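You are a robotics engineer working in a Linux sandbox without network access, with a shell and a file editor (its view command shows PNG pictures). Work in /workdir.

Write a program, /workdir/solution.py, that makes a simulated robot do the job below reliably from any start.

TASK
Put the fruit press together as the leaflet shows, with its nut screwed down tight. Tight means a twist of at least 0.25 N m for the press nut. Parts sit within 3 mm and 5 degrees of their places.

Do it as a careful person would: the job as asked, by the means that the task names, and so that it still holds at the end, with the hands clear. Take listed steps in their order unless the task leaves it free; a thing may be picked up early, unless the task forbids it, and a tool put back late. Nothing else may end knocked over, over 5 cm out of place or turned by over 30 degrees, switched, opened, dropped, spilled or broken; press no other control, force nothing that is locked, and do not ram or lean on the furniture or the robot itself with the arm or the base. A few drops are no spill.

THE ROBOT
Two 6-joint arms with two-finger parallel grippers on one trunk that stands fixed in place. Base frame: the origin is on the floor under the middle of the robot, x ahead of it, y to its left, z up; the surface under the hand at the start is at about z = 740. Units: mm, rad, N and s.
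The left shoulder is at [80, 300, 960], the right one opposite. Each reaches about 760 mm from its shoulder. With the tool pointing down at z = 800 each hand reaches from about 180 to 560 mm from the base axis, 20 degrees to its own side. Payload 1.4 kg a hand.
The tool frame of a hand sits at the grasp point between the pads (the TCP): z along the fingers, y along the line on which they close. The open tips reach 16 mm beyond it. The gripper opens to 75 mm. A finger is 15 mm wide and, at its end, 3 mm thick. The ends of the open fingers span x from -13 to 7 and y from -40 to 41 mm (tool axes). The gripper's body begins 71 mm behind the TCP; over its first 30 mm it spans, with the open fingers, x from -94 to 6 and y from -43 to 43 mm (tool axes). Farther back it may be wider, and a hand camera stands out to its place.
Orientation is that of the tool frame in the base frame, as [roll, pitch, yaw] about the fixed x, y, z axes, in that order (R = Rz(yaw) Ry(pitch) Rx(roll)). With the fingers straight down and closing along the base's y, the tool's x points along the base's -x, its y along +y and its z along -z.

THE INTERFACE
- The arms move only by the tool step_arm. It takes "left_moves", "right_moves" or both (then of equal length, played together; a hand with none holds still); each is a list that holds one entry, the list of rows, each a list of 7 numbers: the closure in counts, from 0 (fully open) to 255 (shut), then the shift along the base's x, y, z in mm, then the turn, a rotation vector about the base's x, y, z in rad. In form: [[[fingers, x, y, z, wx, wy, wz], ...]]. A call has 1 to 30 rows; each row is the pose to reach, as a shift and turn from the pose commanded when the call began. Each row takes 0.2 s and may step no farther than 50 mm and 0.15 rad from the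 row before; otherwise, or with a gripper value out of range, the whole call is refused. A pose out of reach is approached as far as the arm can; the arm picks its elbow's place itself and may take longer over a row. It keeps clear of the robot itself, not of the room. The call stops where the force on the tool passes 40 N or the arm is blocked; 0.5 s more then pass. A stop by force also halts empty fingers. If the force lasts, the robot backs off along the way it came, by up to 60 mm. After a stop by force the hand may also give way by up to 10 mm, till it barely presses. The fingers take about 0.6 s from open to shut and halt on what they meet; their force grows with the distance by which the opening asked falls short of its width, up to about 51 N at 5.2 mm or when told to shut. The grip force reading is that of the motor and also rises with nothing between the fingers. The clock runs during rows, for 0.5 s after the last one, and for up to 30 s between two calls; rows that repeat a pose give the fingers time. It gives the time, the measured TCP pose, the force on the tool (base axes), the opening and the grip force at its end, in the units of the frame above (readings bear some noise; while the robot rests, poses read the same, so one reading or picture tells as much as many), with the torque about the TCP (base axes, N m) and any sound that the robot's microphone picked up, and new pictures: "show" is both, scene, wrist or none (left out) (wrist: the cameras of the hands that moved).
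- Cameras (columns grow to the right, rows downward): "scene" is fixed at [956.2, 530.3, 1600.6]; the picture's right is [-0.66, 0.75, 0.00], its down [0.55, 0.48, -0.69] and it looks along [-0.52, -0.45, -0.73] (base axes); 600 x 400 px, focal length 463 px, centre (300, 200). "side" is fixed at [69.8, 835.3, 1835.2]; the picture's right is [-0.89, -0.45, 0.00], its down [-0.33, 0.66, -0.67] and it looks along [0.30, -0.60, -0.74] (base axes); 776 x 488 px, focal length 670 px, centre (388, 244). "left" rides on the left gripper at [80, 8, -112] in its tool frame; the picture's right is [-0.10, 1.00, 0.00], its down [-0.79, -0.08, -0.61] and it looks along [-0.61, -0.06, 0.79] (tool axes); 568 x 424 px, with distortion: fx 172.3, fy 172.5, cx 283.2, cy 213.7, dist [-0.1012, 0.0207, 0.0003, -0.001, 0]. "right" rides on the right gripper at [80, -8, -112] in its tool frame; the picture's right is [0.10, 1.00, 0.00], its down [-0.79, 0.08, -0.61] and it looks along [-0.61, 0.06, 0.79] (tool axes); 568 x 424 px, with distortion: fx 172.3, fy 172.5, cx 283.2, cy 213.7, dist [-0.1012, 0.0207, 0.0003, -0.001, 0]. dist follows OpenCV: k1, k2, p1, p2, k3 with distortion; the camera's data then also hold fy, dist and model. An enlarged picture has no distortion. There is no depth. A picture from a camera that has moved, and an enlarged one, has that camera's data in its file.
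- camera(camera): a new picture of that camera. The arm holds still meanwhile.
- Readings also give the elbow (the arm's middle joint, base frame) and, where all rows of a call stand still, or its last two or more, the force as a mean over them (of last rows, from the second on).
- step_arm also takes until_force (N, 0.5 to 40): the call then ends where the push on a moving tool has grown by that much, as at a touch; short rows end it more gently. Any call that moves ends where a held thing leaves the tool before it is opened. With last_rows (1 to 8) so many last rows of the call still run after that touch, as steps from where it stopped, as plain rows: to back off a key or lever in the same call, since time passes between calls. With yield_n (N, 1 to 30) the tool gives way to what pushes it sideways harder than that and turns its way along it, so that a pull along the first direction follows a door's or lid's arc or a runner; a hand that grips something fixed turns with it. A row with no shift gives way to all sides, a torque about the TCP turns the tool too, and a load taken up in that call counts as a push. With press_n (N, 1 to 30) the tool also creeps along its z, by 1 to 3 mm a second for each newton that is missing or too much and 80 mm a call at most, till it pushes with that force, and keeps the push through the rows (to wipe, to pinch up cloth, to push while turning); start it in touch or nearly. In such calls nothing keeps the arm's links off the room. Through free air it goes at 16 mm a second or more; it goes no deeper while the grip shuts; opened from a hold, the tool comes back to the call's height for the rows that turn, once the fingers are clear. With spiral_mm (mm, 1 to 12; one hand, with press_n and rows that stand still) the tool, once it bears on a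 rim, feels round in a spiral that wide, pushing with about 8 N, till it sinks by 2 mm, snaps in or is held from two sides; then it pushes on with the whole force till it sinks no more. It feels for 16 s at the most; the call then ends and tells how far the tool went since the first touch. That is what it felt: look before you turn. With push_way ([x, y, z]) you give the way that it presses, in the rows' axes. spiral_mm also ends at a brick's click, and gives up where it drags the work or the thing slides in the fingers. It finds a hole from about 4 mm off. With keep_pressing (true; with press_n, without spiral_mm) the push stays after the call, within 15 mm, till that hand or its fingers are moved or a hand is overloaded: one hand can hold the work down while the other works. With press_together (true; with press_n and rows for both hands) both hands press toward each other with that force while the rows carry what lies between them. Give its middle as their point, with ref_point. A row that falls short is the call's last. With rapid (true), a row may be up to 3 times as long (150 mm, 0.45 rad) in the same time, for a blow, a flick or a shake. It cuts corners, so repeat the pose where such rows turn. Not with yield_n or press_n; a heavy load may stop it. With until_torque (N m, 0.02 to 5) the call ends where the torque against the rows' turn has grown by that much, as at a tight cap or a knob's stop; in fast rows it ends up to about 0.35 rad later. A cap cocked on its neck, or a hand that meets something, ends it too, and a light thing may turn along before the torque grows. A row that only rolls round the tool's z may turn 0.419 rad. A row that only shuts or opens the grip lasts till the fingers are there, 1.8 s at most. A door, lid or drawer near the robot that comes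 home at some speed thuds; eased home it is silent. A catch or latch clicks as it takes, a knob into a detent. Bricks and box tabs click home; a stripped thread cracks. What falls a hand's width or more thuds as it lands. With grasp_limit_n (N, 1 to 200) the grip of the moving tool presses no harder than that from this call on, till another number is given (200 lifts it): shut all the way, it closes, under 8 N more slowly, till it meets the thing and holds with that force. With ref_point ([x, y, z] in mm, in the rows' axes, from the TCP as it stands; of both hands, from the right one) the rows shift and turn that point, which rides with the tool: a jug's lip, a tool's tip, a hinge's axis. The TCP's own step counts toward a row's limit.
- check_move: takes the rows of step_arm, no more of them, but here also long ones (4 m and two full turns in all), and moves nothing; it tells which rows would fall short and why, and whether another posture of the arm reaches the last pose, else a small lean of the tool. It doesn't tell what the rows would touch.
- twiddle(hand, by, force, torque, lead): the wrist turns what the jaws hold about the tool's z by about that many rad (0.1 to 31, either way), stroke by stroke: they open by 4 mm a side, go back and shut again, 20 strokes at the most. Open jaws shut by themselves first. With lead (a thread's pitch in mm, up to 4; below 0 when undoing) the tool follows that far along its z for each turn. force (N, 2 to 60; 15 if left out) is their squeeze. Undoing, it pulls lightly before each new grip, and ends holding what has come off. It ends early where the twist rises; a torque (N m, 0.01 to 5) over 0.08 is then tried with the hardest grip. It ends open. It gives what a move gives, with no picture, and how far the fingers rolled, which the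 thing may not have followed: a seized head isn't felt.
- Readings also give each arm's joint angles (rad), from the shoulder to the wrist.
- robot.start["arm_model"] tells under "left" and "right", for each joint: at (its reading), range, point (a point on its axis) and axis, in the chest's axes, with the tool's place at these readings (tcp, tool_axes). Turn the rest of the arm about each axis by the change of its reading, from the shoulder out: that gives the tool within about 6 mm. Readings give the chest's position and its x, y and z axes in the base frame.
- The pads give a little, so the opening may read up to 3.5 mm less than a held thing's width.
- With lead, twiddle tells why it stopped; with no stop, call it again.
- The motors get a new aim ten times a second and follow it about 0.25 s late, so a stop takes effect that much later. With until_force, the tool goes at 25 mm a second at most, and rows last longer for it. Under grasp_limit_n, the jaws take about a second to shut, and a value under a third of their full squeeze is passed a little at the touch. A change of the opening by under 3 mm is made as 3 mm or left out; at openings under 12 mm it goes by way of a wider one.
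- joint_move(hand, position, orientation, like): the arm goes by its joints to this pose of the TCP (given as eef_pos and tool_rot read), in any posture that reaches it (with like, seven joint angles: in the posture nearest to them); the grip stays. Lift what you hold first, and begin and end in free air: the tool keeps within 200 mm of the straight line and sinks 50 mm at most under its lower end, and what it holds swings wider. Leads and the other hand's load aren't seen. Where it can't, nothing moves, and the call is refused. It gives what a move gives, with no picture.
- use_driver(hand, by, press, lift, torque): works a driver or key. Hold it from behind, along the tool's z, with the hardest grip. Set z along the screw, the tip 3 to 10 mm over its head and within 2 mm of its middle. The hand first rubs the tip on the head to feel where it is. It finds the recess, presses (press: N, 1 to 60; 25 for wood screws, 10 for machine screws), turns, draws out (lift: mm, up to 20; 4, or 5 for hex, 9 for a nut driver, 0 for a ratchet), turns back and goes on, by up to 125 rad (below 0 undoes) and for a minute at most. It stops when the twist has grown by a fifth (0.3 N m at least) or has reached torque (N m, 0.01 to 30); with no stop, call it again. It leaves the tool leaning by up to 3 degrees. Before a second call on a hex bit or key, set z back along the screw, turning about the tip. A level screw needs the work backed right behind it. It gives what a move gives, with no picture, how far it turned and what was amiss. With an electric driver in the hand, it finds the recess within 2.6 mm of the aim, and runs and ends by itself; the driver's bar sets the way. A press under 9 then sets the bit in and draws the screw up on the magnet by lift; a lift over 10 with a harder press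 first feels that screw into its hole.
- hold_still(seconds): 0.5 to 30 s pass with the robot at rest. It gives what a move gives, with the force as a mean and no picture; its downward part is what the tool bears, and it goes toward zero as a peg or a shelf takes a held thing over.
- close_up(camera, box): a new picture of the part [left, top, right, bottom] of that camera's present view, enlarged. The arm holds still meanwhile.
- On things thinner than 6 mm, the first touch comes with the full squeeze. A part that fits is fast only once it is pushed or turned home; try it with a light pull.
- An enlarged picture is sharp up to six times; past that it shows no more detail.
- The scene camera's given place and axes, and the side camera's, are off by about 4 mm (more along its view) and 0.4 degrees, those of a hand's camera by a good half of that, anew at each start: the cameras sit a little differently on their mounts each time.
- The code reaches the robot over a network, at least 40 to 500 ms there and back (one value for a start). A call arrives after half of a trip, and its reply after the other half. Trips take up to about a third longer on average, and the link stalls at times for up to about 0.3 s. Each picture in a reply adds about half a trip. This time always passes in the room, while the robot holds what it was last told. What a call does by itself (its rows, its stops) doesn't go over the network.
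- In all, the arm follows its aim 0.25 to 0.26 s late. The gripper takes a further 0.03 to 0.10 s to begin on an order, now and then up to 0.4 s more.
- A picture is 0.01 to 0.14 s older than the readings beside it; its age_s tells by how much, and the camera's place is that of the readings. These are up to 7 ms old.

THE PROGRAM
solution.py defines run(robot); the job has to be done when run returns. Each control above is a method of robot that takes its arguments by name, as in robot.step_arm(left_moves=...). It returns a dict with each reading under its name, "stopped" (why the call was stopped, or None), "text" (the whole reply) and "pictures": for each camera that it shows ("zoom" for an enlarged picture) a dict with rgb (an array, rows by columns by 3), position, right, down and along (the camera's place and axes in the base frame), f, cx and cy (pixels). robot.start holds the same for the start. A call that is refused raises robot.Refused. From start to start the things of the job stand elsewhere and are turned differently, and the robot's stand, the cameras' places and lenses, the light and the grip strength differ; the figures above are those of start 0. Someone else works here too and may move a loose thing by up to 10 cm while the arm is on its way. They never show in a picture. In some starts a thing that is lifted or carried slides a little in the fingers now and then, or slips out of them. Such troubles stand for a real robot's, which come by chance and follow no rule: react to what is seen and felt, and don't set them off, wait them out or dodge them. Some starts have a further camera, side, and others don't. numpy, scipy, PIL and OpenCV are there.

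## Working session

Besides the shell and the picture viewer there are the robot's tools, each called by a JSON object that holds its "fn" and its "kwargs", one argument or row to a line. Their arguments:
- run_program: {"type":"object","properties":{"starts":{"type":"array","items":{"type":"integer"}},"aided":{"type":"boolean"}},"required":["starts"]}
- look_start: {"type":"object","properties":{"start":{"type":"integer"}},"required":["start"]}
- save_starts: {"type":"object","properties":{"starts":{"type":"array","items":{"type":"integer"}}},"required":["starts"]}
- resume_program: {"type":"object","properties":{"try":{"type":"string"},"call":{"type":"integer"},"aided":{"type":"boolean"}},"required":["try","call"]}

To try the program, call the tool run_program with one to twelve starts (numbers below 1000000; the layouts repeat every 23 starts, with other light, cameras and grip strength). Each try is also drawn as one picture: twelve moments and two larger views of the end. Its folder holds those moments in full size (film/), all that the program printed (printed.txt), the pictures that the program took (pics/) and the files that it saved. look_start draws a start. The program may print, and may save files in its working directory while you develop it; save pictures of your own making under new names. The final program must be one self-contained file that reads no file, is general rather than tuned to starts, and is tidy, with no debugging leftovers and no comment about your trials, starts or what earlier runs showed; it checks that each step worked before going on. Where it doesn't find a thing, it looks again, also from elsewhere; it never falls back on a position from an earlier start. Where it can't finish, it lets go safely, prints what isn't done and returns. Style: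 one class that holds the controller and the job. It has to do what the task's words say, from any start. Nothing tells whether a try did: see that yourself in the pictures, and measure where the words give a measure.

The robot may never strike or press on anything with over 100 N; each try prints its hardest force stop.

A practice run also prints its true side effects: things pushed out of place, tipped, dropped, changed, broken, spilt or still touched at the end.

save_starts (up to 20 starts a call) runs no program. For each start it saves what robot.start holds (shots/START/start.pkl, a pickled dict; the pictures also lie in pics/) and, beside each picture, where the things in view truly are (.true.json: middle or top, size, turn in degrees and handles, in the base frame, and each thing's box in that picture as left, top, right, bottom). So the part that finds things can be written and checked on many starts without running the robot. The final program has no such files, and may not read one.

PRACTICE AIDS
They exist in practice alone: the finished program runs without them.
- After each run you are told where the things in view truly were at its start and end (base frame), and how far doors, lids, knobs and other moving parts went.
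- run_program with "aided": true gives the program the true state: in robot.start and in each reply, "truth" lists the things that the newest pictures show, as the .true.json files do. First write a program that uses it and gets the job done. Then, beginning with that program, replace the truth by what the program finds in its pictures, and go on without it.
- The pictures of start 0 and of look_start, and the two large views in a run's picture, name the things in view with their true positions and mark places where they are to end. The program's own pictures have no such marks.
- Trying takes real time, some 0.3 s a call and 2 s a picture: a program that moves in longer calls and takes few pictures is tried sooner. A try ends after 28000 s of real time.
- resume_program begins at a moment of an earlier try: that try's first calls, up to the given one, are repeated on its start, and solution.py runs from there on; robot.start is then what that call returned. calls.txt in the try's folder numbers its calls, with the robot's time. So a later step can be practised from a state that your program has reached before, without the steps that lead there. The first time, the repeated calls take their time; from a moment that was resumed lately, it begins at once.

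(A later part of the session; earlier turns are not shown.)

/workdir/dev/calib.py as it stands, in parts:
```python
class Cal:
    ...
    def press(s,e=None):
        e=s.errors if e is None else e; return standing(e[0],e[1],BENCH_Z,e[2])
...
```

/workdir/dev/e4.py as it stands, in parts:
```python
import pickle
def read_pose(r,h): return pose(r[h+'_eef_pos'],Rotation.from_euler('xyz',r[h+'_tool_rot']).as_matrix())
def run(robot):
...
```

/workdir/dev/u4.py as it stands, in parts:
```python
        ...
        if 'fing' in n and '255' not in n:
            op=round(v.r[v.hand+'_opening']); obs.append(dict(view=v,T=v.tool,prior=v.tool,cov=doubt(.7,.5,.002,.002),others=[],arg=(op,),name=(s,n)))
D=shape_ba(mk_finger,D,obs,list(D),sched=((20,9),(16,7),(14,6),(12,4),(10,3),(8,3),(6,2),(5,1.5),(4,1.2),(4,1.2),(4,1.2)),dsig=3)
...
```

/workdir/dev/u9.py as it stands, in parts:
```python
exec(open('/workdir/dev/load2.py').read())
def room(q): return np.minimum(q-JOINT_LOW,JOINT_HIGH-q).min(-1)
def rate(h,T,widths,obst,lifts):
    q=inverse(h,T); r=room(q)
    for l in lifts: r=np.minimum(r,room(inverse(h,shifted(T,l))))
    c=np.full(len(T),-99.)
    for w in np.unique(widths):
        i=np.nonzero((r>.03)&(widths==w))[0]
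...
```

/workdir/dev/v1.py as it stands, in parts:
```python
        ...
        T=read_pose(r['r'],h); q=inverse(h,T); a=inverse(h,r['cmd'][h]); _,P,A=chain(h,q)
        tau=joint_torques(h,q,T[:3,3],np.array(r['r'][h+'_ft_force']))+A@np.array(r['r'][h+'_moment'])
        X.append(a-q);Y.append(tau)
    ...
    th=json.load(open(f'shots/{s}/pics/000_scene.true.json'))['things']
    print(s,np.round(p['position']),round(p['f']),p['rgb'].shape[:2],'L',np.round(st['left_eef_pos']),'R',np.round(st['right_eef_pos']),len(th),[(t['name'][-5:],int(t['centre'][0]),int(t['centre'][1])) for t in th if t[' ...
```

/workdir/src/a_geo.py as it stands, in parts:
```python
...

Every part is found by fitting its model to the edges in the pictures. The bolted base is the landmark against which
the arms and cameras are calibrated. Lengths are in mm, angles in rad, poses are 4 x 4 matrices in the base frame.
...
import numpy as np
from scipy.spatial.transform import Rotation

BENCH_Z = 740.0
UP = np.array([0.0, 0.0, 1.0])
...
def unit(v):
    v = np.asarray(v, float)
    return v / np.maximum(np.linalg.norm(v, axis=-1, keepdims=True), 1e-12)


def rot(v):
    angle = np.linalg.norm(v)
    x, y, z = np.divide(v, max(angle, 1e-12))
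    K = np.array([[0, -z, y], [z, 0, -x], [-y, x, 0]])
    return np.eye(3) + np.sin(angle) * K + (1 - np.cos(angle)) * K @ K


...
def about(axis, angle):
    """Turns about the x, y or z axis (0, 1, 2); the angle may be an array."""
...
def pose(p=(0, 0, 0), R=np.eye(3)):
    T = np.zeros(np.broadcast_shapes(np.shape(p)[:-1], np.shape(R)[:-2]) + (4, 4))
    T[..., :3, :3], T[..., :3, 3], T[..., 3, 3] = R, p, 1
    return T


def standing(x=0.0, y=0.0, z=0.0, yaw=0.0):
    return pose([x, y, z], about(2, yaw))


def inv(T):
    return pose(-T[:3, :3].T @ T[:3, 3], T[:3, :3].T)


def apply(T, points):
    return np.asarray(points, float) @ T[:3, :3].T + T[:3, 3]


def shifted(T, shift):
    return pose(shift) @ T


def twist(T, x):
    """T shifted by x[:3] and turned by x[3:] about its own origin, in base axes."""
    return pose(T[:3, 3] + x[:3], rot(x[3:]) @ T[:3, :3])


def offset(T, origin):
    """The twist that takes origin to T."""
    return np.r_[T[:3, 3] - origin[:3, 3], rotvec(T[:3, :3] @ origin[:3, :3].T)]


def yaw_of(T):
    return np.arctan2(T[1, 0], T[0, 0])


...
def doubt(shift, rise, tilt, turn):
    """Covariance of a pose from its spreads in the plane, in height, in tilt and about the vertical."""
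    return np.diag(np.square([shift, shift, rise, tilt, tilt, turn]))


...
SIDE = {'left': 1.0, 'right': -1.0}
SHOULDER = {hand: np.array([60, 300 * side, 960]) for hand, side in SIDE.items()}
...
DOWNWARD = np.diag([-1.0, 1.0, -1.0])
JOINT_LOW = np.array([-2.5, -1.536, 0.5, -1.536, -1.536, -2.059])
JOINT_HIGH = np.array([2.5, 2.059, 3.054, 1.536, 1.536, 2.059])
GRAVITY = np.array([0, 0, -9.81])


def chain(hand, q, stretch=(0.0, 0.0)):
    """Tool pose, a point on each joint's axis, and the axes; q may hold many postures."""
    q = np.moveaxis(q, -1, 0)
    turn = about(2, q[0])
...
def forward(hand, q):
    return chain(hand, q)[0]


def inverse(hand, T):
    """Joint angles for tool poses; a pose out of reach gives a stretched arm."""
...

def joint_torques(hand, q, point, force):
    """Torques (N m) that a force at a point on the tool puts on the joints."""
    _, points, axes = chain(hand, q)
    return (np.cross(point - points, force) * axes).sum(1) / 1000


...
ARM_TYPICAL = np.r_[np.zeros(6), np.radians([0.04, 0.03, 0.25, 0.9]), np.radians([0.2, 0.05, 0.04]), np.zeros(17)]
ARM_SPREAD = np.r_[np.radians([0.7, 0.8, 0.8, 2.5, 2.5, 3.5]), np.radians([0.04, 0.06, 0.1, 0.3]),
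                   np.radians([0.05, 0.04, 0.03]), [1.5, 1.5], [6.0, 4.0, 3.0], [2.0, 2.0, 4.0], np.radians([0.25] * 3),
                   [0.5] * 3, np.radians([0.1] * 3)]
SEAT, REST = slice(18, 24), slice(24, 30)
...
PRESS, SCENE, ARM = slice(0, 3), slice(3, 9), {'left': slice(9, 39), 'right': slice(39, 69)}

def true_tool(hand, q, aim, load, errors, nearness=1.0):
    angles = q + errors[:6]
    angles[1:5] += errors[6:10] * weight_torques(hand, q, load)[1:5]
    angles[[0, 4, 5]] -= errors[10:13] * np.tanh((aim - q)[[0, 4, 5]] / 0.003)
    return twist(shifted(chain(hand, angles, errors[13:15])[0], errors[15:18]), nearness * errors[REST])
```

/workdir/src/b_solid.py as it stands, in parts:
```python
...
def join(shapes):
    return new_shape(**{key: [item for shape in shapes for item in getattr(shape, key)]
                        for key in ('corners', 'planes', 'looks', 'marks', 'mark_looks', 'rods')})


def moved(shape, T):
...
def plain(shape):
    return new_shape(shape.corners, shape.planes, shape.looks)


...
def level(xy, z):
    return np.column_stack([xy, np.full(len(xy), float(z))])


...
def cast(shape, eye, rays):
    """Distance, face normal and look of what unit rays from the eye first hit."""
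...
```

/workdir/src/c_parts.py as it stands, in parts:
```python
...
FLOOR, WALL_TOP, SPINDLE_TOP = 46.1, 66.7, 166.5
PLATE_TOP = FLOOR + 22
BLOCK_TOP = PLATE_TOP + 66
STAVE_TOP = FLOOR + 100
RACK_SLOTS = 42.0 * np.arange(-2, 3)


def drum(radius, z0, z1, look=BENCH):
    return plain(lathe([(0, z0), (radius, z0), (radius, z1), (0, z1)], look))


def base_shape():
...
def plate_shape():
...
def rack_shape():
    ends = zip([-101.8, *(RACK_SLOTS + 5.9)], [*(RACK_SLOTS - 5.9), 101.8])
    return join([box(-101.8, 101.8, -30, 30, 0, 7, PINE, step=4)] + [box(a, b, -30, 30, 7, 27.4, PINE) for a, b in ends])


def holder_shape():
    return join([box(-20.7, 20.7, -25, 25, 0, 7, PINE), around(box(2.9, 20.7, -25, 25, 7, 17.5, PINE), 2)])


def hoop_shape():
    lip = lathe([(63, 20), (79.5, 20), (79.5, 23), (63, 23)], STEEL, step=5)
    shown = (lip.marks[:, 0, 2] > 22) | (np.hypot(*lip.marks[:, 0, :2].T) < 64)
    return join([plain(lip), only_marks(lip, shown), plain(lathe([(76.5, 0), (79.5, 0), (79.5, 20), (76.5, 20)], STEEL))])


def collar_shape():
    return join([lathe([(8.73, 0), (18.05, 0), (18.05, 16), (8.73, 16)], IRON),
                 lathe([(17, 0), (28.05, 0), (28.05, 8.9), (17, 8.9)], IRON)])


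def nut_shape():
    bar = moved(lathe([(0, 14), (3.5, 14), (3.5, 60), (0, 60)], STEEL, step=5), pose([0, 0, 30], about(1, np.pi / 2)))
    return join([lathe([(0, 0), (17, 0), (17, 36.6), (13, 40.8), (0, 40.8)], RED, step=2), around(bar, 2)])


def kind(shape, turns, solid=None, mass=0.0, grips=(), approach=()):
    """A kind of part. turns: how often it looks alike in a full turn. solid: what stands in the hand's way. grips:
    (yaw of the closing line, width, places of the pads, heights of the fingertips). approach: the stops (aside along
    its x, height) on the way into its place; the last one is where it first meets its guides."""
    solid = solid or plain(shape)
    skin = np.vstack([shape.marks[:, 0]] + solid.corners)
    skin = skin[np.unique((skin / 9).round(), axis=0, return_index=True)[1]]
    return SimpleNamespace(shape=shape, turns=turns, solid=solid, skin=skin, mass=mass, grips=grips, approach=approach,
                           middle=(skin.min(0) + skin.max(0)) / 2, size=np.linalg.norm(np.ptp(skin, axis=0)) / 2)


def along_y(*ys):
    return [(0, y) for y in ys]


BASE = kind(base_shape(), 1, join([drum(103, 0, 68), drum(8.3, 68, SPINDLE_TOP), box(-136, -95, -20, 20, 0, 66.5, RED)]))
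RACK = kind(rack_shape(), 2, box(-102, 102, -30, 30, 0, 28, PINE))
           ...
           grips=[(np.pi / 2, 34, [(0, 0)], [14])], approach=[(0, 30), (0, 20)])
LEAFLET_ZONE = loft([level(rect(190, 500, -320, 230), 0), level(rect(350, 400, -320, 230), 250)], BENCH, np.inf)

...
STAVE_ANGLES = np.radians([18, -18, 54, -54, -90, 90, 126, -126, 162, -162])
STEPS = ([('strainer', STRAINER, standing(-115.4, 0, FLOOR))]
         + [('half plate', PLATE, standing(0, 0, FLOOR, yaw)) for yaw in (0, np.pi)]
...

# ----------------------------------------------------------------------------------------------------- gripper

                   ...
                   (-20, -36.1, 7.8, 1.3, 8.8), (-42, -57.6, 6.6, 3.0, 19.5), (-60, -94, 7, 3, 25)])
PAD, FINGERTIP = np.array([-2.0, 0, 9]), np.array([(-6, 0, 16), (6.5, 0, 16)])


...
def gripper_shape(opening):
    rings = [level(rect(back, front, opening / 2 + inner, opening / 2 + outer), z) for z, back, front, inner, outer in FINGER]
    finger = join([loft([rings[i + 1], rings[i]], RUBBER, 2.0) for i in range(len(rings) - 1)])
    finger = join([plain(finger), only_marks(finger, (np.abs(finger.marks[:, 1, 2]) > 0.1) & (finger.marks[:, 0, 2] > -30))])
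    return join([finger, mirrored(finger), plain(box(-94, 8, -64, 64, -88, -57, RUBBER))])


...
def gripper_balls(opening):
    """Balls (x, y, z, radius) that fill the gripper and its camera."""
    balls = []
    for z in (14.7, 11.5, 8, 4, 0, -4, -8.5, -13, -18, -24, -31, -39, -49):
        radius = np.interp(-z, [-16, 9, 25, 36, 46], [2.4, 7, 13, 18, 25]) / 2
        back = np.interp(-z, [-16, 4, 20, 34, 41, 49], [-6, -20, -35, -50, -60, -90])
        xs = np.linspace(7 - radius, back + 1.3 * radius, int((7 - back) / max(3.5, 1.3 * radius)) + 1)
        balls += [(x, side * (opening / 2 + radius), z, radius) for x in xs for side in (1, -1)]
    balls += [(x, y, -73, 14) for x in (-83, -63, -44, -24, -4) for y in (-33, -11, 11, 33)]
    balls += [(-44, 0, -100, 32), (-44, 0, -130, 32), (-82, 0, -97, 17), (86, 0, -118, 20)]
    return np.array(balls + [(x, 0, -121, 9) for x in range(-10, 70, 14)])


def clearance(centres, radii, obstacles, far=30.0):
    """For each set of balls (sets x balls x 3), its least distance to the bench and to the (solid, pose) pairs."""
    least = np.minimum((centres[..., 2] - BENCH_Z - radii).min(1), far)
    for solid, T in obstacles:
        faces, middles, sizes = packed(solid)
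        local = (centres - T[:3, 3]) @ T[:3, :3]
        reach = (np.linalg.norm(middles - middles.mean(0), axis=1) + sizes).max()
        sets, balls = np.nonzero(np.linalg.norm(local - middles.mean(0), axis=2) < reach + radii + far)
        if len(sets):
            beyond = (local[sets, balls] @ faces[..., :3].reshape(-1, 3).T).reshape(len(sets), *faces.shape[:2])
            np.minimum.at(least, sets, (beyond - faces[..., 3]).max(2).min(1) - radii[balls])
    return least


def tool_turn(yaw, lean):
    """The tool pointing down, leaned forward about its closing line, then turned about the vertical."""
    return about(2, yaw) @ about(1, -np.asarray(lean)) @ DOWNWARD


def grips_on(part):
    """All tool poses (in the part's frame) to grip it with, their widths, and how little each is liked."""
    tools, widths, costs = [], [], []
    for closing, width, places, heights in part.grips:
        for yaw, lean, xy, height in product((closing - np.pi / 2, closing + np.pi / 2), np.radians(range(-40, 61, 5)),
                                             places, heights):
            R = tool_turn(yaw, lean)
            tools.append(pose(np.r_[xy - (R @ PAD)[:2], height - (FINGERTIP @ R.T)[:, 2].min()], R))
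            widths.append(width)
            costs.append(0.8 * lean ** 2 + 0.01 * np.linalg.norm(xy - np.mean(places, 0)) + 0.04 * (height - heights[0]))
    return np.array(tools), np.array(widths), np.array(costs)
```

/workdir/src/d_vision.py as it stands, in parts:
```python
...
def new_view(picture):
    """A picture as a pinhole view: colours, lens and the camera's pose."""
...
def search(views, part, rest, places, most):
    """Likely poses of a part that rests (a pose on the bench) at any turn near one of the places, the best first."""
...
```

```bash
cd /workdir && python - <<'E'
import re
p='src/a_geo.py'; s=open(p).read()
s=s.replace("from scipy.spatial.transform import Rotation","from scipy.optimize import linear_sum_assignment\nfrom scipy.spatial.transform import Rotation")
s=s.replace("GRAVITY = np.array([0, 0, -9.81])\n","""GRAVITY = np.array([0, 0, -9.81])
STIFFNESS = np.array([80.0, 80.0, 80.0, 10.0, 10.0, 10.0])  # N m / rad
LAG = np.radians([0.43, 0.85, 0.28, 0.25, 0.37, 0.38])  # how far each joint trails its aim, by friction and play
LAG_ONSET = np.radians([0.07, 0.05, 0.25, 0.25, 0.13, 0.15])  # the travel over which half of that builds up
LEVERS = np.array([500.0, 500.0, 400.0, 250.0, 250.0, 250.0])  # mm of way that a rad of each joint counts for
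""")
s=s.replace("def true_tool(hand, q, aim, load, errors, nearness=1.0):","def true_tool(hand, q, aim, load, errors):").replace("nearness * errors[REST]","errors[REST]")
s=s.replace('''def joint_torques(''','''def room(q):
    """How far a posture stays within the joints' ranges."""
    return np.minimum(q - JOINT_LOW, JOINT_HIGH - q).min(-1)


def joint_torques(''')
s=s.replace('''def yaw_of(T):''','''def between(start, end, mm, rad):
    """Poses on the straight way from start (left out) to end, in steps of at most that size."""
    way = offset(end, start)
    count = int(max(np.linalg.norm(way[:3]) / mm, np.linalg.norm(way[3:]) / rad)) + 1
    return [twist(start, way * (k + 1) / count) for k in range(count)]


def yaw_of(T):''')
open(p,'w').write(s)

p='src/c_parts.py'; s=open(p).read()
a=s.index("def kind("); b=s.index("def along_y")
s=s[:a]+'''def tool_turn(yaw, lean):
    """The tool pointing down, leaned forward about its closing line, then turned about the vertical."""
    return about(2, yaw) @ about(1, -np.asarray(lean)) @ DOWNWARD


def grip_table(grips):
    """Tool poses in a part's frame, their widths, and how little each is liked. Each entry of grips holds the yaw of
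    the closing line, the width, places of the pads and heights of the fingertips."""
    tools, widths, costs = [], [], []
    for rank, (closing, width, places, heights) in enumerate(grips):
        for yaw, lean, xy, height in product((closing - np.pi / 2, closing + np.pi / 2), np.radians(range(-40, 61, 5)),
                                             places, heights):
            R = tool_turn(yaw, lean)
            tools.append(pose(np.r_[xy - (R @ PAD)[:2], height - (FINGERTIP @ R.T)[:, 2].min()], R))
            widths.append(width)
            costs.append(0.8 * lean ** 2 + 0.01 * np.linalg.norm(xy - np.mean(places, 0)) + 0.04 * (height - heights[0])
                         + 0.3 * rank)
    return SimpleNamespace(tools=np.array(tools), widths=np.array(widths), costs=np.array(costs))


def kind(name, shape, turns, solid=None, mass=0.0, grips=(), approach=(), fits=None):
    """A kind of part. turns, fits: how often in a full turn it looks alike, and fits its place. solid: what stands in
    the hand's way. approach: the stops (aside along its x, height) on the way into its place, the last one just over
    its guides."""
    solid = solid or plain(shape)
    skin = np.vstack([shape.marks[:, 0]] + solid.corners)
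    skin = skin[np.unique((skin / 9).round(), axis=0, return_index=True)[1]]
    return SimpleNamespace(name=name, shape=shape, turns=turns, fits=fits or turns, solid=solid, skin=skin, mass=mass,
                           grips=grip_table(grips), approach=np.array([(x, 0, z) for x, z in approach], float),
                           middle=(skin.min(0) + skin.max(0)) / 2, size=np.linalg.norm(np.ptp(skin, axis=0)) / 2)


def likes(T, turns):
    return T @ pose(R=about(2, 2 * np.pi * np.arange(turns) / turns))


'''+s[b:]
a=s.index("BASE = kind("); b=s.index("LEAFLET_ZONE =")
s=s[:a]+'''BASE = kind('base', base_shape(), 1,
            join([drum(103, 0, 68), drum(8.3, 68, SPINDLE_TOP), box(-136, -95, -20, 20, 0, 66.5, RED)]))
RACK = kind('rack', rack_shape(), 2, box(-102, 102, -30, 30, 0, 28, PINE))
HOLDER = kind('holder', holder_shape(), 2, box(-21, 21, -25, 25, 0, 18, PINE))
STRAINER = kind('strainer', box(-1.6, 1.6, -14.9, 14.9, 0, 36, STEEL, step=2), 2, mass=0.02,
                grips=[(0, 3, along_y(-4, 0, 4), [23.5])], approach=[(0, 34), (0, 23)])
PLATE = kind('half plate', plate_shape(), 1, mass=0.08, approach=[(12, 40), (0, 25)],
             grips=[(np.pi / 2, 24, [(x, 0) for x in (24, 28, 33, 38, 42)], [25, 29]),
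                    (0, 34, [(33, y) for y in (-8, -4, 0, 4, 8)], [25, 29])])
BLOCK = kind('block', box(-12, 12, -40.1, 40.1, 0, 66, BEECH), 2, mass=0.09, approach=[(8, 34), (0.5, 12)],
             grips=[(0, 24, along_y(-31, -27, -22, -12, 0, 12, 22, 27, 31), [42, 48])])
STAVE = kind('stave', box(-5.05, 5.05, -16.5, 16.5, 0, 100, OAK, top=(1.8, 2), foot=(1.8, 2)), 2, mass=0.025,
             grips=[(0, 10, along_y(-6, -3, 0, 3, 6), [76, 80]), (np.pi / 2, 33, [(0, 0)], [78, 84])],
             approach=[(0, 36), (0, 24)])
HOOP = kind('hoop', hoop_shape(), 36, mass=0.35, grips=[(0, 18, [(70.5, 0)], [4, 8])], approach=[(0, 36), (0, 25)])
COLLAR = kind('collar', collar_shape(), 24, join([drum(28, 0, 9), drum(18, 9, 16)]), 0.2,
              grips=[(0, 56, along_y(-3, 0, 3), [0.8])], approach=[(0, 48), (0, 37)])
NUT = kind('nut', nut_shape(), 2, join([drum(17, 0, 41), box(-60, 60, -5, 5, 25, 35, STEEL)]), 0.25,
           grips=[(np.pi / 2, 34, [(0, 0)], [14])], approach=[(0, 30), (0, 20)], fits=24)

# Stands, with the places of what they hold at the start.
STANDS = [(RACK, STAVE, [standing(x, 0, 8) for x in RACK_SLOTS]), (HOLDER, STRAINER, [standing(z=8)])]
'''+s[b:]
a=s.index("STEPS = ("); b=s.index("# ----------------------------------------------------------------------------------------------------- gripper")
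s=s[:a]+'''STEPS = ([(STRAINER, standing(-115.4, 0, FLOOR))]
         + [(PLATE, standing(0, 0, FLOOR, yaw)) for yaw in (0, np.pi)]
         + [(BLOCK, standing(yaw=yaw) @ standing(25.5, 0, PLATE_TOP)) for yaw in (np.pi / 2, -np.pi / 2)]
         + [(STAVE, standing(yaw=yaw) @ standing(67.2, 0, FLOOR)) for yaw in STAVE_ANGLES]
         + [(HOOP, standing(z=STAVE_TOP - 20)), (COLLAR, standing(z=BLOCK_TOP)), (NUT, standing(z=BLOCK_TOP + 16))])


'''+s[b:]
a=s.index("def tool_turn(yaw, lean):",s.index("def clearance"))
s=s[:a]+'''def arm_shape(hand, q):
    """Rough solids for an arm's links, as they hide things from the scene camera."""
    T, points, axes = chain(hand, q)
    ends = [*points[1:5], apply(T, [-44, 0, -88])]
    links = []
    for a, b, across in zip(ends, ends[1:], [*axes[1:4], T[:3, 1]]):
        along = unit(b - a)
        link = plain(box(-42, 42, -42, 42, -30, np.linalg.norm(b - a) + 10, RUBBER, step=np.inf))
        links.append(moved(link, pose(a, np.column_stack([np.cross(across, along), across, along]))))
    return join(links)
'''
s=s.replace("PAD, FINGERTIP = np.array([-2.0, 0, 9]), np.array([(-6, 0, 16), (6.5, 0, 16)])\n","")
s=s.replace("RACK_SLOTS = 42.0 * np.arange(-2, 3)\n","RACK_SLOTS = 42.0 * np.arange(-2, 3)\nPAD, FINGERTIP = np.array([-2.0, 0, 9]), np.array([(-6, 0, 16), (6.5, 0, 16)])  # in the tool frame\n")
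s=s.replace("balls += [(-44, 0, -100, 32), (-44, 0, -130, 32), (-82, 0, -97, 17), (86, 0, -118, 20)]","balls += [(-44, 0, -100, 32), (-44, 0, -130, 32), (-44, 0, -170, 42), (-82, 0, -97, 17), (86, 0, -118, 20)]")
s=s.replace("LEAFLET_ZONE =","TRUNK = join([drum(50, 0, 900), plain(box(-130, 130, -380, 380, 0, 180, BENCH))])\nLEAFLET_ZONE =")
open(p,'w').write(s)
E
cat > src/e_job.py <<'E'


# --------------------------------------------------------------------------------------------------------- job

HOVER, LIFT = 40.0, 30.0  # over a grip: where the hand looks from, and how far it lifts straight up
GAP_TO_TAKE, GAP_TO_LEAVE = 14.0, 8.0  # how much wider than a part the fingers open
FOUND = 0.42  # the least support of a fit that is believed


class PressAssembler:
    """Drives the arms and cameras, and puts the press together. A step that fails raises RuntimeError."""

    def __init__(self, robot):
        self.robot = robot
        self.errors = np.r_[np.zeros(9), ARM_TYPICAL, ARM_TYPICAL]
        self.cov = np.diag(np.r_[30, 30, 0.1, [4] * 3, [0.005] * 3, ARM_SPREAD, ARM_SPREAD] ** 2)
        self.arms = {hand: SimpleNamespace(closure=0, bias=np.zeros(6), held=None, hold=None, astray=True) for hand in SIDE}
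        self.read(robot.start)
        self.lenses = {name: robot.start['pictures'][name] for name in ('scene', *SIDE)}
        self.mounts = {name: new_view(lens).camera for name, lens in self.lenses.items()}
        for hand, arm in self.arms.items():
            arm.aim = arm.read
            self.mounts[hand] = inv(arm.read) @ self.mounts[hand]
        self.things, self.base, self.working = [], None, None

    # ---- state

    def read(self, reply):
        for hand, arm in self.arms.items():
            arm.read = pose(reply[hand + '_eef_pos'], Rotation.from_euler('xyz', reply[hand + '_tool_rot']).as_matrix())
            arm.joints, arm.opening = inverse(hand, arm.read), reply[hand + '_opening']
            arm.force = np.array(reply[hand + '_ft_force'])

    def load(self, hand):
        held = self.arms[hand].held
        return held.part.mass if held else 0.0

    def tool(self, hand, errors=None):
        """Where the tool truly is."""
        arm, errors = self.arms[hand], self.errors if errors is None else errors
        return true_tool(hand, arm.joints, inverse(hand, arm.aim), self.load(hand), errors[ARM[hand]])

    def posture(self, hand):
        return inverse(hand, self.tool(hand))

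    def room(self, hand, q):
        return room(q - self.errors[ARM[hand]][:6])

    def add(self, part, T):
        self.things.append(SimpleNamespace(part=part, pose=T, placed=False))
        return self.things[-1]

    def shapes(self, but=None):
        return [(thing.part.shape, thing.pose) for thing in self.things if thing is not but]

    def obstacles(self, but=None):
        return [(thing.part.solid, thing.pose) for thing in self.things if thing is not but] + [(TRUNK, standing(z=BENCH_Z))]

    # ---- moving

    def play(self, hand, aims, **options):
        """Sends the arm through the aims. Gives the reason why it was stopped, if it was."""
        arm, before, stopped = self.arms[hand], self.arms[hand].read, None
        aims = [T for a, b in zip([arm.aim] + aims, aims) for T in between(a, b, 48, 0.145)]
        for first in range(0, len(aims), 30):
            rows = [[arm.closure, *offset(T, arm.aim).tolist()] for T in aims[first:first + 30]]
            reply = self.robot.step_arm(**{hand + '_moves': [rows]}, **options)
            self.read(reply)
            stopped = reply['stopped']
            arm.aim = arm.read if stopped else aims[first:first + 30][-1]
            if stopped:
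                arm.astray = True
                break
        rest = np.arange(len(self.errors))[ARM[hand]][REST]
        kept = np.exp(-np.linalg.norm(arm.read[:3, 3] - before[:3, 3]) / 100)
        self.errors[rest] *= kept
        self.cov[rest] *= kept
        self.cov[:, rest] *= kept
        self.cov[rest, rest] += (1 - kept ** 2) * ARM_SPREAD[REST] ** 2
        if arm.held:
            arm.held.pose = self.tool(hand) @ arm.hold
        return stopped

    def follow(self, hand, postures, push=(0, 0, 0), free=True):
        """Leads the tool through true postures, one a row, making up for the arm's errors, its lag and its load.
        push: a force to be put on what the tool meets. free: the way is clear, so a miss tells of a bias."""
        arm, errors, load = self.arms[hand], self.errors[ARM[hand]], self.load(hand)
        last, travel, aims = self.posture(hand), 0, []
        for q in postures:
            last, travel, reading = q, 0.6 * travel + q - last, q - errors[:6]
            for _ in range(2):
                reading = reading + q - inverse(hand, true_tool(hand, reading, reading, load, errors))
            point = apply(forward(hand, q), arm.hold @ np.r_[arm.held.part.middle, 1] if False else
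                          apply(arm.hold, arm.held.part.middle) if arm.held else PAD)
            give = joint_torques(hand, q, point, push - load * GRAVITY) / STIFFNESS
            aim = reading + LAG * travel / (np.abs(travel) + LAG_ONSET) + give + arm.bias
            aims.append(forward(hand, aim.clip(JOINT_LOW, JOINT_HIGH)))
        stopped = self.play(hand, aims)
        if arm.held and arm.opening < arm.width - 2.5:
            lost, arm.held = arm.held, None
            raise RuntimeError(f'the {lost.part.name} slipped out of the fingers')
        if stopped:
            raise RuntimeError(f'the {hand} arm was stopped: {stopped}')
        if free:
            arm.bias = (arm.bias + 0.3 * (postures[-1] - self.posture(hand)).clip(-0.02, 0.02)).clip(-0.04, 0.04)

    def glide(self, hand, T, pace=10.0, **options):
        """Moves the tool straight to a pose, by pace mm a row."""
        self.follow(hand, inverse(hand, np.array(between(self.tool(hand), T, pace, 0.05))), **options)

    def servo(self, hand, T, point, tolerance):
        """Glides to a pose again and again, till a point in the tool's frame has got there."""
        for _ in range(6):
            miss = apply(self.tool(hand), point) - apply(T, point)
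            if np.linalg.norm(miss * [1, 1, 0.6]) < tolerance:
                return
            self.glide(hand, T)
        if np.linalg.norm(miss) > 4 + tolerance:
            raise RuntimeError(f'the {hand} hand does not get to its aim')

    def set_fingers(self, hand, opening):
        """Notes the opening for the rows to come."""
        self.arms[hand].closure = int(np.clip(round(255 * (1 - opening / 75)), 0, 255))

    def move_fingers(self, hand, opening):
        self.set_fingers(hand, opening)
        self.play(hand, [self.arms[hand].aim] * 2)

    def hazard(self, hand, ways):
        """For straight ways in joint space (ways x steps x 6): their cost, and the clearance at each step."""
        arm = self.arms[hand]
        balls = gripper_balls(round(max(arm.opening, 75 * (1 - arm.closure / 255))))
        if arm.held:
            balls = np.vstack([balls, level(apply(arm.hold, arm.held.part.skin), 0.5)])
        centres = placed_balls(forward(hand, ways.reshape(-1, 6)), balls)
        clear = clearance(centres, balls[:, 3], self.obstacles(arm.held)).reshape(ways.shape[:2])
        cost = 1 + np.maximum(22 - clear, 0) ** 2 / 25 + 150 * np.maximum(2 - clear, 0)
        if self.base:
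            zone = clearance(centres, balls[:, 3], [(LEAFLET_ZONE, self.base.pose)]).reshape(ways.shape[:2])
            cost += np.maximum(10 - zone, 0) / 4
        return cost.mean(1) * np.linalg.norm((ways[:, -1] - ways[:, 0]) * LEVERS, axis=1), clear

    def exits(self, hand, q):
        """The cheapest ways out of a posture into the open: (cost, posture) pairs."""
        sideways = [r * about(2, yaw)[:, 0] for r in (45, 100) for yaw in np.arange(8) * np.pi / 4]
        shifts = np.array([side + up * UP for side in [np.zeros(3)] + sideways for up in (0, 45)])
        ends = inverse(hand, shifted(forward(hand, q), shifts))
        ends = np.vstack([ends - [0, back, 0, 0, 0, 0] for back in (0, 0.1, 0.2, 0.35)])[1:]
        ends = ends[self.room(hand, ends) > 0.02]
        costs, clear = self.hazard(hand, np.linspace(q, ends, 9, axis=1))
        best = np.argsort(costs + 25 * (30 - clear[:, -1]))[:6]
        high = np.argsort(costs - 3 * forward(hand, ends)[:, 2, 3])[:4]
        return [(0.0, q)] + [(costs[i], ends[i]) for i in {*best, *high}]

    def route(self, hand, goal):
        """Postures, one a row, that lead to the goal well clear of everything, and slowly where it is tight."""
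        start = self.posture(hand)

        def line(a, b):
            return np.linspace(a, b, int(np.linalg.norm((b - a) * LEVERS) / 12) + 2)

        options = []
        for (out, a), (back, b) in product(self.exits(hand, start), self.exits(hand, goal)):
            for middle in ([], [(a + b) / 2 - [0, 0.25, -0.1, 0, 0, 0]], [(a + b) / 2 - [0, 0.5, -0.4, 0, 0, 0]]):
                corners = np.array([a, *middle, b])
                if not middle or self.room(hand, middle[0]) > 0:
                    options.append((out + back + np.linalg.norm(np.diff(corners, axis=0) * LEVERS, axis=1).sum(),
                                    out + back, corners))
        least, best = np.inf, None
        for bound, cost, corners in sorted(options, key=lambda option: option[0])[:150]:
            if bound > 0.9 * least:
                break
            cost += sum(self.hazard(hand, line(a, b)[None])[0][0] for a, b in zip(corners, corners[1:]))
            if cost < least:
                least, best = cost, [start, *corners, goal]
        way = np.vstack([line(a, b) for a, b in zip(best, best[1:])])
        steps = np.linalg.norm(np.diff(way, axis=0) * LEVERS, axis=1)
        gone = np.r_[0, np.cumsum(steps)]
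        pace = np.minimum(1.6 * self.hazard(hand, way[None])[1][0], 12 + 0.5 * np.minimum(gone, gone[-1] - gone)).clip(8, 42)
        rows = np.r_[0, np.cumsum(steps / pace[1:])]
        return np.column_stack([np.interp(np.linspace(0, rows[-1], int(rows[-1]) + 2)[1:], rows, q) for q in way.T])

    def travel(self, hand, T):
        """Takes the tool to a pose, after parking the other arm."""
        if self.working not in (None, hand):
            self.park(self.working)
        self.working = hand
        self.find_aim(hand)
        self.follow(hand, self.route(hand, inverse(hand, T)))

    def find_aim(self, hand):
        """Sets the commanded pose anew where it isn't known, as at the start and after a stop."""
        arm = self.arms[hand]
        if arm.astray:
            T = forward(hand, (arm.joints - [0, 0.02, 0, 0, 0, 0]).clip(JOINT_LOW + 0.03, JOINT_HIGH - 0.03))
            self.read(self.robot.joint_move(hand=hand, position=T[:3, 3].tolist(),
                                            orientation=Rotation.from_matrix(T[:3, :3]).as_euler('xyz').tolist()))
            arm.aim, arm.astray = T, False

    def park(self, hand):
        """Folds an arm away to its side, where it hides the least from the scene camera."""
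        eye = self.mounts['scene'][:3, 3]
        rays = unit(self.work_area(60) - eye)
        postures = [np.array([SIDE[hand] * turn, -0.05, 1.65, 1.4, 0, 0]) for turn in (0.9, 1.3, 1.7, 2.1)]
        hidden = [np.isfinite(cast(arm_shape(hand, q), eye, rays)[0]).mean() + 0.02 * abs(q[0]) for q in postures]
        self.find_aim(hand)
        self.follow(hand, self.route(hand, postures[np.argmin(hidden)]))
        self.working = None

    # ---- seeing

    def camera_pose(self, camera, errors):
        if camera == 'scene':
            return twist(self.mounts[camera], errors[SCENE])
        seat = errors[ARM[camera]][SEAT]
        return self.tool(camera, errors) @ self.mounts[camera] @ pose(seat[:3], rot(seat[3:]))

    def look(self, camera, points):
        """An enlarged view of the points."""
        lens, T = self.lenses[camera], self.camera_pose(camera, self.errors)
        size, P = np.array(lens['rgb'].shape[1::-1]), apply(inv(T), points)
        slant = P[:, :2] / np.maximum(P[:, 2], 0.5 * np.linalg.norm(P[:, :2], axis=1))[:, None]
        k1, k2 = lens.get('dist', (0, 0))[:2]
        off_axis = (slant ** 2).sum(1, keepdims=True)
        uv = ([lens['cx'], lens['cy']] + lens['f'] * slant * (1 + k1 * off_axis + k2 * off_axis ** 2)).clip(0, size)
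        half = size / 2 * np.clip(((np.ptp(uv, axis=0) + 10) / size).max(), 1 / 6, 0.9)
        middle = ((uv.min(0) + uv.max(0)) / 2).clip(half, size - half)
        box = np.r_[middle - half, middle + half].tolist()
        view = new_view(self.robot.close_up(camera=camera, box=box)['pictures']['zoom'])
        view.name, view.camera = camera, T
        for hand, arm in self.arms.items():
            view.screens.append((gripper_shape(round(arm.opening)), self.tool(hand)))
            if hand != camera:
                view.screens.append((arm_shape(hand, self.posture(hand)), np.eye(4)))
        return view

    def press_pose(self, errors):
        return standing(errors[0], errors[1], BENCH_Z, errors[2])

    def learn(self, view, shape, place, others):
        """Fits a landmark, whose pose place() gives, and corrects the errors by it, as a Kalman filter does."""
        taken = np.r_[PRESS, ARM.get(view.name, SCENE)]

        def seen(errors):
            return view.camera @ inv(self.camera_pose(view.name, errors)) @ place(errors)

        def slopes(errors):
            here, J = seen(errors), np.zeros((6, len(errors)))
            for i in taken:
                J[:, i] = offset(seen(errors + 1e-5 * (np.arange(len(errors)) == i)), here) / 1e-5
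            return here, J, J @ self.cov @ J.T + doubt(0.15, 0.15, 0.0005, 0.0005)

        here, J, spread = slopes(self.errors)
        found = fit([view], shape, here, spread, others)
        if found.support < FOUND or found.count < 30:
            return False
        errors = self.errors
        for again in (False, True, True):
            if again:
                here, J, spread = slopes(errors)
            errors = self.errors + self.cov @ J.T @ np.linalg.solve(spread, offset(found.pose, here) + J @ (errors - self.errors))
        gain = J @ self.cov
        self.cov = self.cov - gain.T @ found.information @ np.linalg.solve(np.eye(6) + spread @ found.information, gain)
        self.cov = (self.cov + self.cov.T) / 2
        change = self.press_pose(errors) @ inv(self.press_pose(self.errors))
        self.errors = errors
        for thing in self.things:
            thing.pose = change @ thing.pose
        view.camera = self.camera_pose(view.name, errors)
        return True

    def look_at_press(self, hand, points):
        """Views of the points from the hand and from the scene camera, each set right by the base in it."""
        base = apply(self.base.pose, BASE.skin)
        near = base[np.linalg.norm((base - points.mean(0))[:, :2], axis=1) < 85]
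        views = []
        for camera, landmark in (('scene', base), (hand, near)):
            views.append(self.look(camera, np.vstack([points, landmark])))
            self.learn(views[-1], BASE.shape, self.press_pose, self.shapes(self.base))
        for view in views:
            view.camera = self.camera_pose(view.name, self.errors)
        return views

    def work_area(self, step):
        """Places on the bench where things may be: around the press, or before the robot till that is found."""
        if self.base:
            return apply(self.base.pose, level(np.mgrid[-230:290:step, -480:480:step].reshape(2, -1).T, 0))
        return level(np.mgrid[300:720:step, -500:600:step].reshape(2, -1).T, BENCH_Z)

    def viewpoint(self, hand, target, distance, slant, swing):
        """A tool pose whose camera sees the target from about so far, so much off the vertical, and so far round."""
        bearing = np.arctan2(*(target - SHOULDER[hand])[1::-1])
        wishes = np.array(list(product(distance * np.array([1, 1.15, 1.3, 1.6, 2]), np.arange(0.2, 1.2, 0.1),
                                       swing * np.array([1, 0.7, 0.4, 0]))))
        far, slants, swings = wishes.T
        eyes = target - far[:, None] * tool_turn(bearing + swings, slants)[:, :, 2]
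        R = tool_turn(bearing + swings, slants - 0.15)
        tools = pose(eyes - R @ self.mounts[hand][:3, 3], R)
        balls = gripper_balls(75)
        fine = (self.room(hand, inverse(hand, tools)) > 0.12) & (tools[:, 2, 3] > BENCH_Z + 165) & (tools[:, 0, 3] > 220)
        fine &= clearance(placed_balls(tools, balls), balls[:, 3], self.obstacles()) > 25
        if not fine.any():
            raise RuntimeError(f'the {hand} hand finds no place to look from')
        misfit = np.abs((wishes - [distance, slant, swing]) / [150, 0.4, 0.6]).sum(1)
        return tools[np.argmin(np.where(fine, misfit, np.inf))]

    def nearest_hand(self, point):
        return min(SIDE, key=lambda hand: np.linalg.norm(point - SHOULDER[hand]))

    def find(self, views, part, places, count=1):
        """Up to count poses on the bench, at or near the places, at which the views bear out a part."""
        places = places[clearance(places[:, None] + 6 * UP, np.zeros(1), self.obstacles()) > 5]
        fits = []
        for T in search(views, part, np.eye(4), places, 4 + 4 * count):
            each = [fit([view], part.shape, T, doubt(5, 1.5, 0.008, 0.1), self.shapes()) for view in views]
            weights = np.array([found.count for found in each]) + 1e-6
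            best = max(each, key=lambda found: found.support * np.sqrt(found.count))
            support = np.array([found.support for found in each]) @ weights / (weights.sum() + 10)
            fits.append(((support + best.support) / 2, standing(*best.pose[:2, 3], BENCH_Z, yaw_of(best.pose))))
        poses = []
        for support, T in sorted(fits, key=lambda item: -item[0]):
            skin = apply(T, part.skin)[None] + 8 * UP
            free = clearance(skin, np.zeros(len(part.skin)), self.obstacles() + [(part.solid, S) for S in poses])[0] > -3
            if len(poses) < count and support > FOUND and free and all(np.linalg.norm(offset(T, S)[:3]) > 15 for S in poses):
                poses.append(T)
        return poses

    def view_from_above(self, hand, points, swing):
        self.set_fingers(hand, 75)
        self.travel(hand, self.viewpoint(hand, points.mean(0), 250 + 0.3 * np.ptp(points, axis=0).max(), 0.55, swing))
        return self.look(hand, points)

    def find_base(self):
        for attempt, camera in enumerate(('scene', 'left', 'right', 'scene')):
            area = self.work_area(8)
            view = self.look(camera, area) if camera == 'scene' else self.view_from_above(camera, area, 0)
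            for T in self.find([view], BASE, area):
                view = self.look(camera, apply(T, 1.3 * BASE.skin))
                found = max((fit([view], BASE.shape, S, doubt(4, 4, 0.02, 0.05), []) for S in likes(T, 10)),
                            key=lambda found: found.support)
                self.errors[PRESS] = *found.pose[:2, 3], yaw_of(found.pose)
                if self.learn(view, BASE.shape, self.press_pose, []):
                    self.base = self.add(BASE, self.press_pose(self.errors))
                    return
        raise RuntimeError('the base is not to be found')

    def calibrate(self, hand):
        """Learns an arm's errors from views of the base from several sides, and of its own fingers."""
        self.set_fingers(hand, 40)
        learnt = 0
        for distance, slant, swing in ((330, 0.6, 0), (300, 0.5, 0.7), (280, 0.8, -0.7), (300, 0.4, -0.3), (350, 0.8, 0.3)):
            self.travel(hand, self.viewpoint(hand, apply(self.base.pose, 60 * UP), distance, slant, swing))
            view = self.look(hand, apply(self.base.pose, (1.1 if learnt else 1.4) * BASE.skin))
            learnt += self.learn(view, BASE.shape, self.press_pose, self.shapes(self.base))
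            if learnt == 3:
                return
        raise RuntimeError(f'the {hand} camera does not make out the base')

    def learn_fingers(self, hand):
        fingers = gripper_shape(round(self.arms[hand].opening))
        view = self.look(hand, apply(self.tool(hand), fingers.marks[:, 0]))
        view.screens = []
        self.learn(view, fingers, lambda errors: self.tool(hand, errors), self.shapes())

    def survey(self):
        """Finds the stands and all loose parts, on either side of the press."""
        area = self.work_area(6)
        across = apply(inv(self.base.pose), area)[:, 1]
        sides = [area[across < 60], area[across > -60]]
        views = [self.look('scene', side) for side in sides]
        wanted = [[loaded(*STANDS[0]), 2], [BLOCK, 2], [PLATE, 2], [loaded(*STANDS[1]), 1], [NUT, 1], [COLLAR, 1], [HOOP, 1]]
        for swing in (0, 0.7, -0.7):
            for side in sides:
                hand = self.nearest_hand(side.mean(0))
                views.append(self.view_from_above(hand, side, swing))
            for entry in wanted:
                part, count = entry
                for T in self.find(views[:2] + views[-2:], part, area, count) if count else ():
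                    entry[1] -= 1
                    for piece, place in getattr(part, 'pieces', [(part, np.eye(4))]):
                        self.add(piece, T @ place)
            if not any(count for _, count in wanted):
                return
        raise RuntimeError('not to be found: ' + ', '.join(part.name for part, count in wanted if count))
E
python - <<'E'
p='/workdir/src/c_parts.py'; s=open(p).read()
s=s.replace('''def likes(T, turns):''','''def loaded(stand, part, places):
    """A stand with the parts in it, as one thing to look for."""
    pieces = [(stand, np.eye(4))] + [(part, T) for T in places]
    whole = kind(part.name, join([moved(piece.shape, T) for piece, T in pieces]), stand.turns, stand.solid)
    whole.pieces = pieces
    return whole


def likes(T, turns):''')
s=s.replace('''def clearance(''','''def placed_balls(tools, balls):
    return balls[:, :3] @ tools[:, :3, :3].transpose(0, 2, 1) + tools[:, None, :3, 3]


def clearance(''')
open(p,'w').write(s)
p='/workdir/src/e_job.py'; s=open(p).read()
s=s.replace('''            point = apply(forward(hand, q), arm.hold @ np.r_[arm.held.part.middle, 1] if False else
                          apply(arm.hold, arm.held.part.middle) if arm.held else PAD)
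''','''            point = apply(forward(hand, q), apply(arm.hold, arm.held.part.middle) if arm.held else PAD)
''')
open(p,'w').write(s)
E
```

```text
(no output)
```

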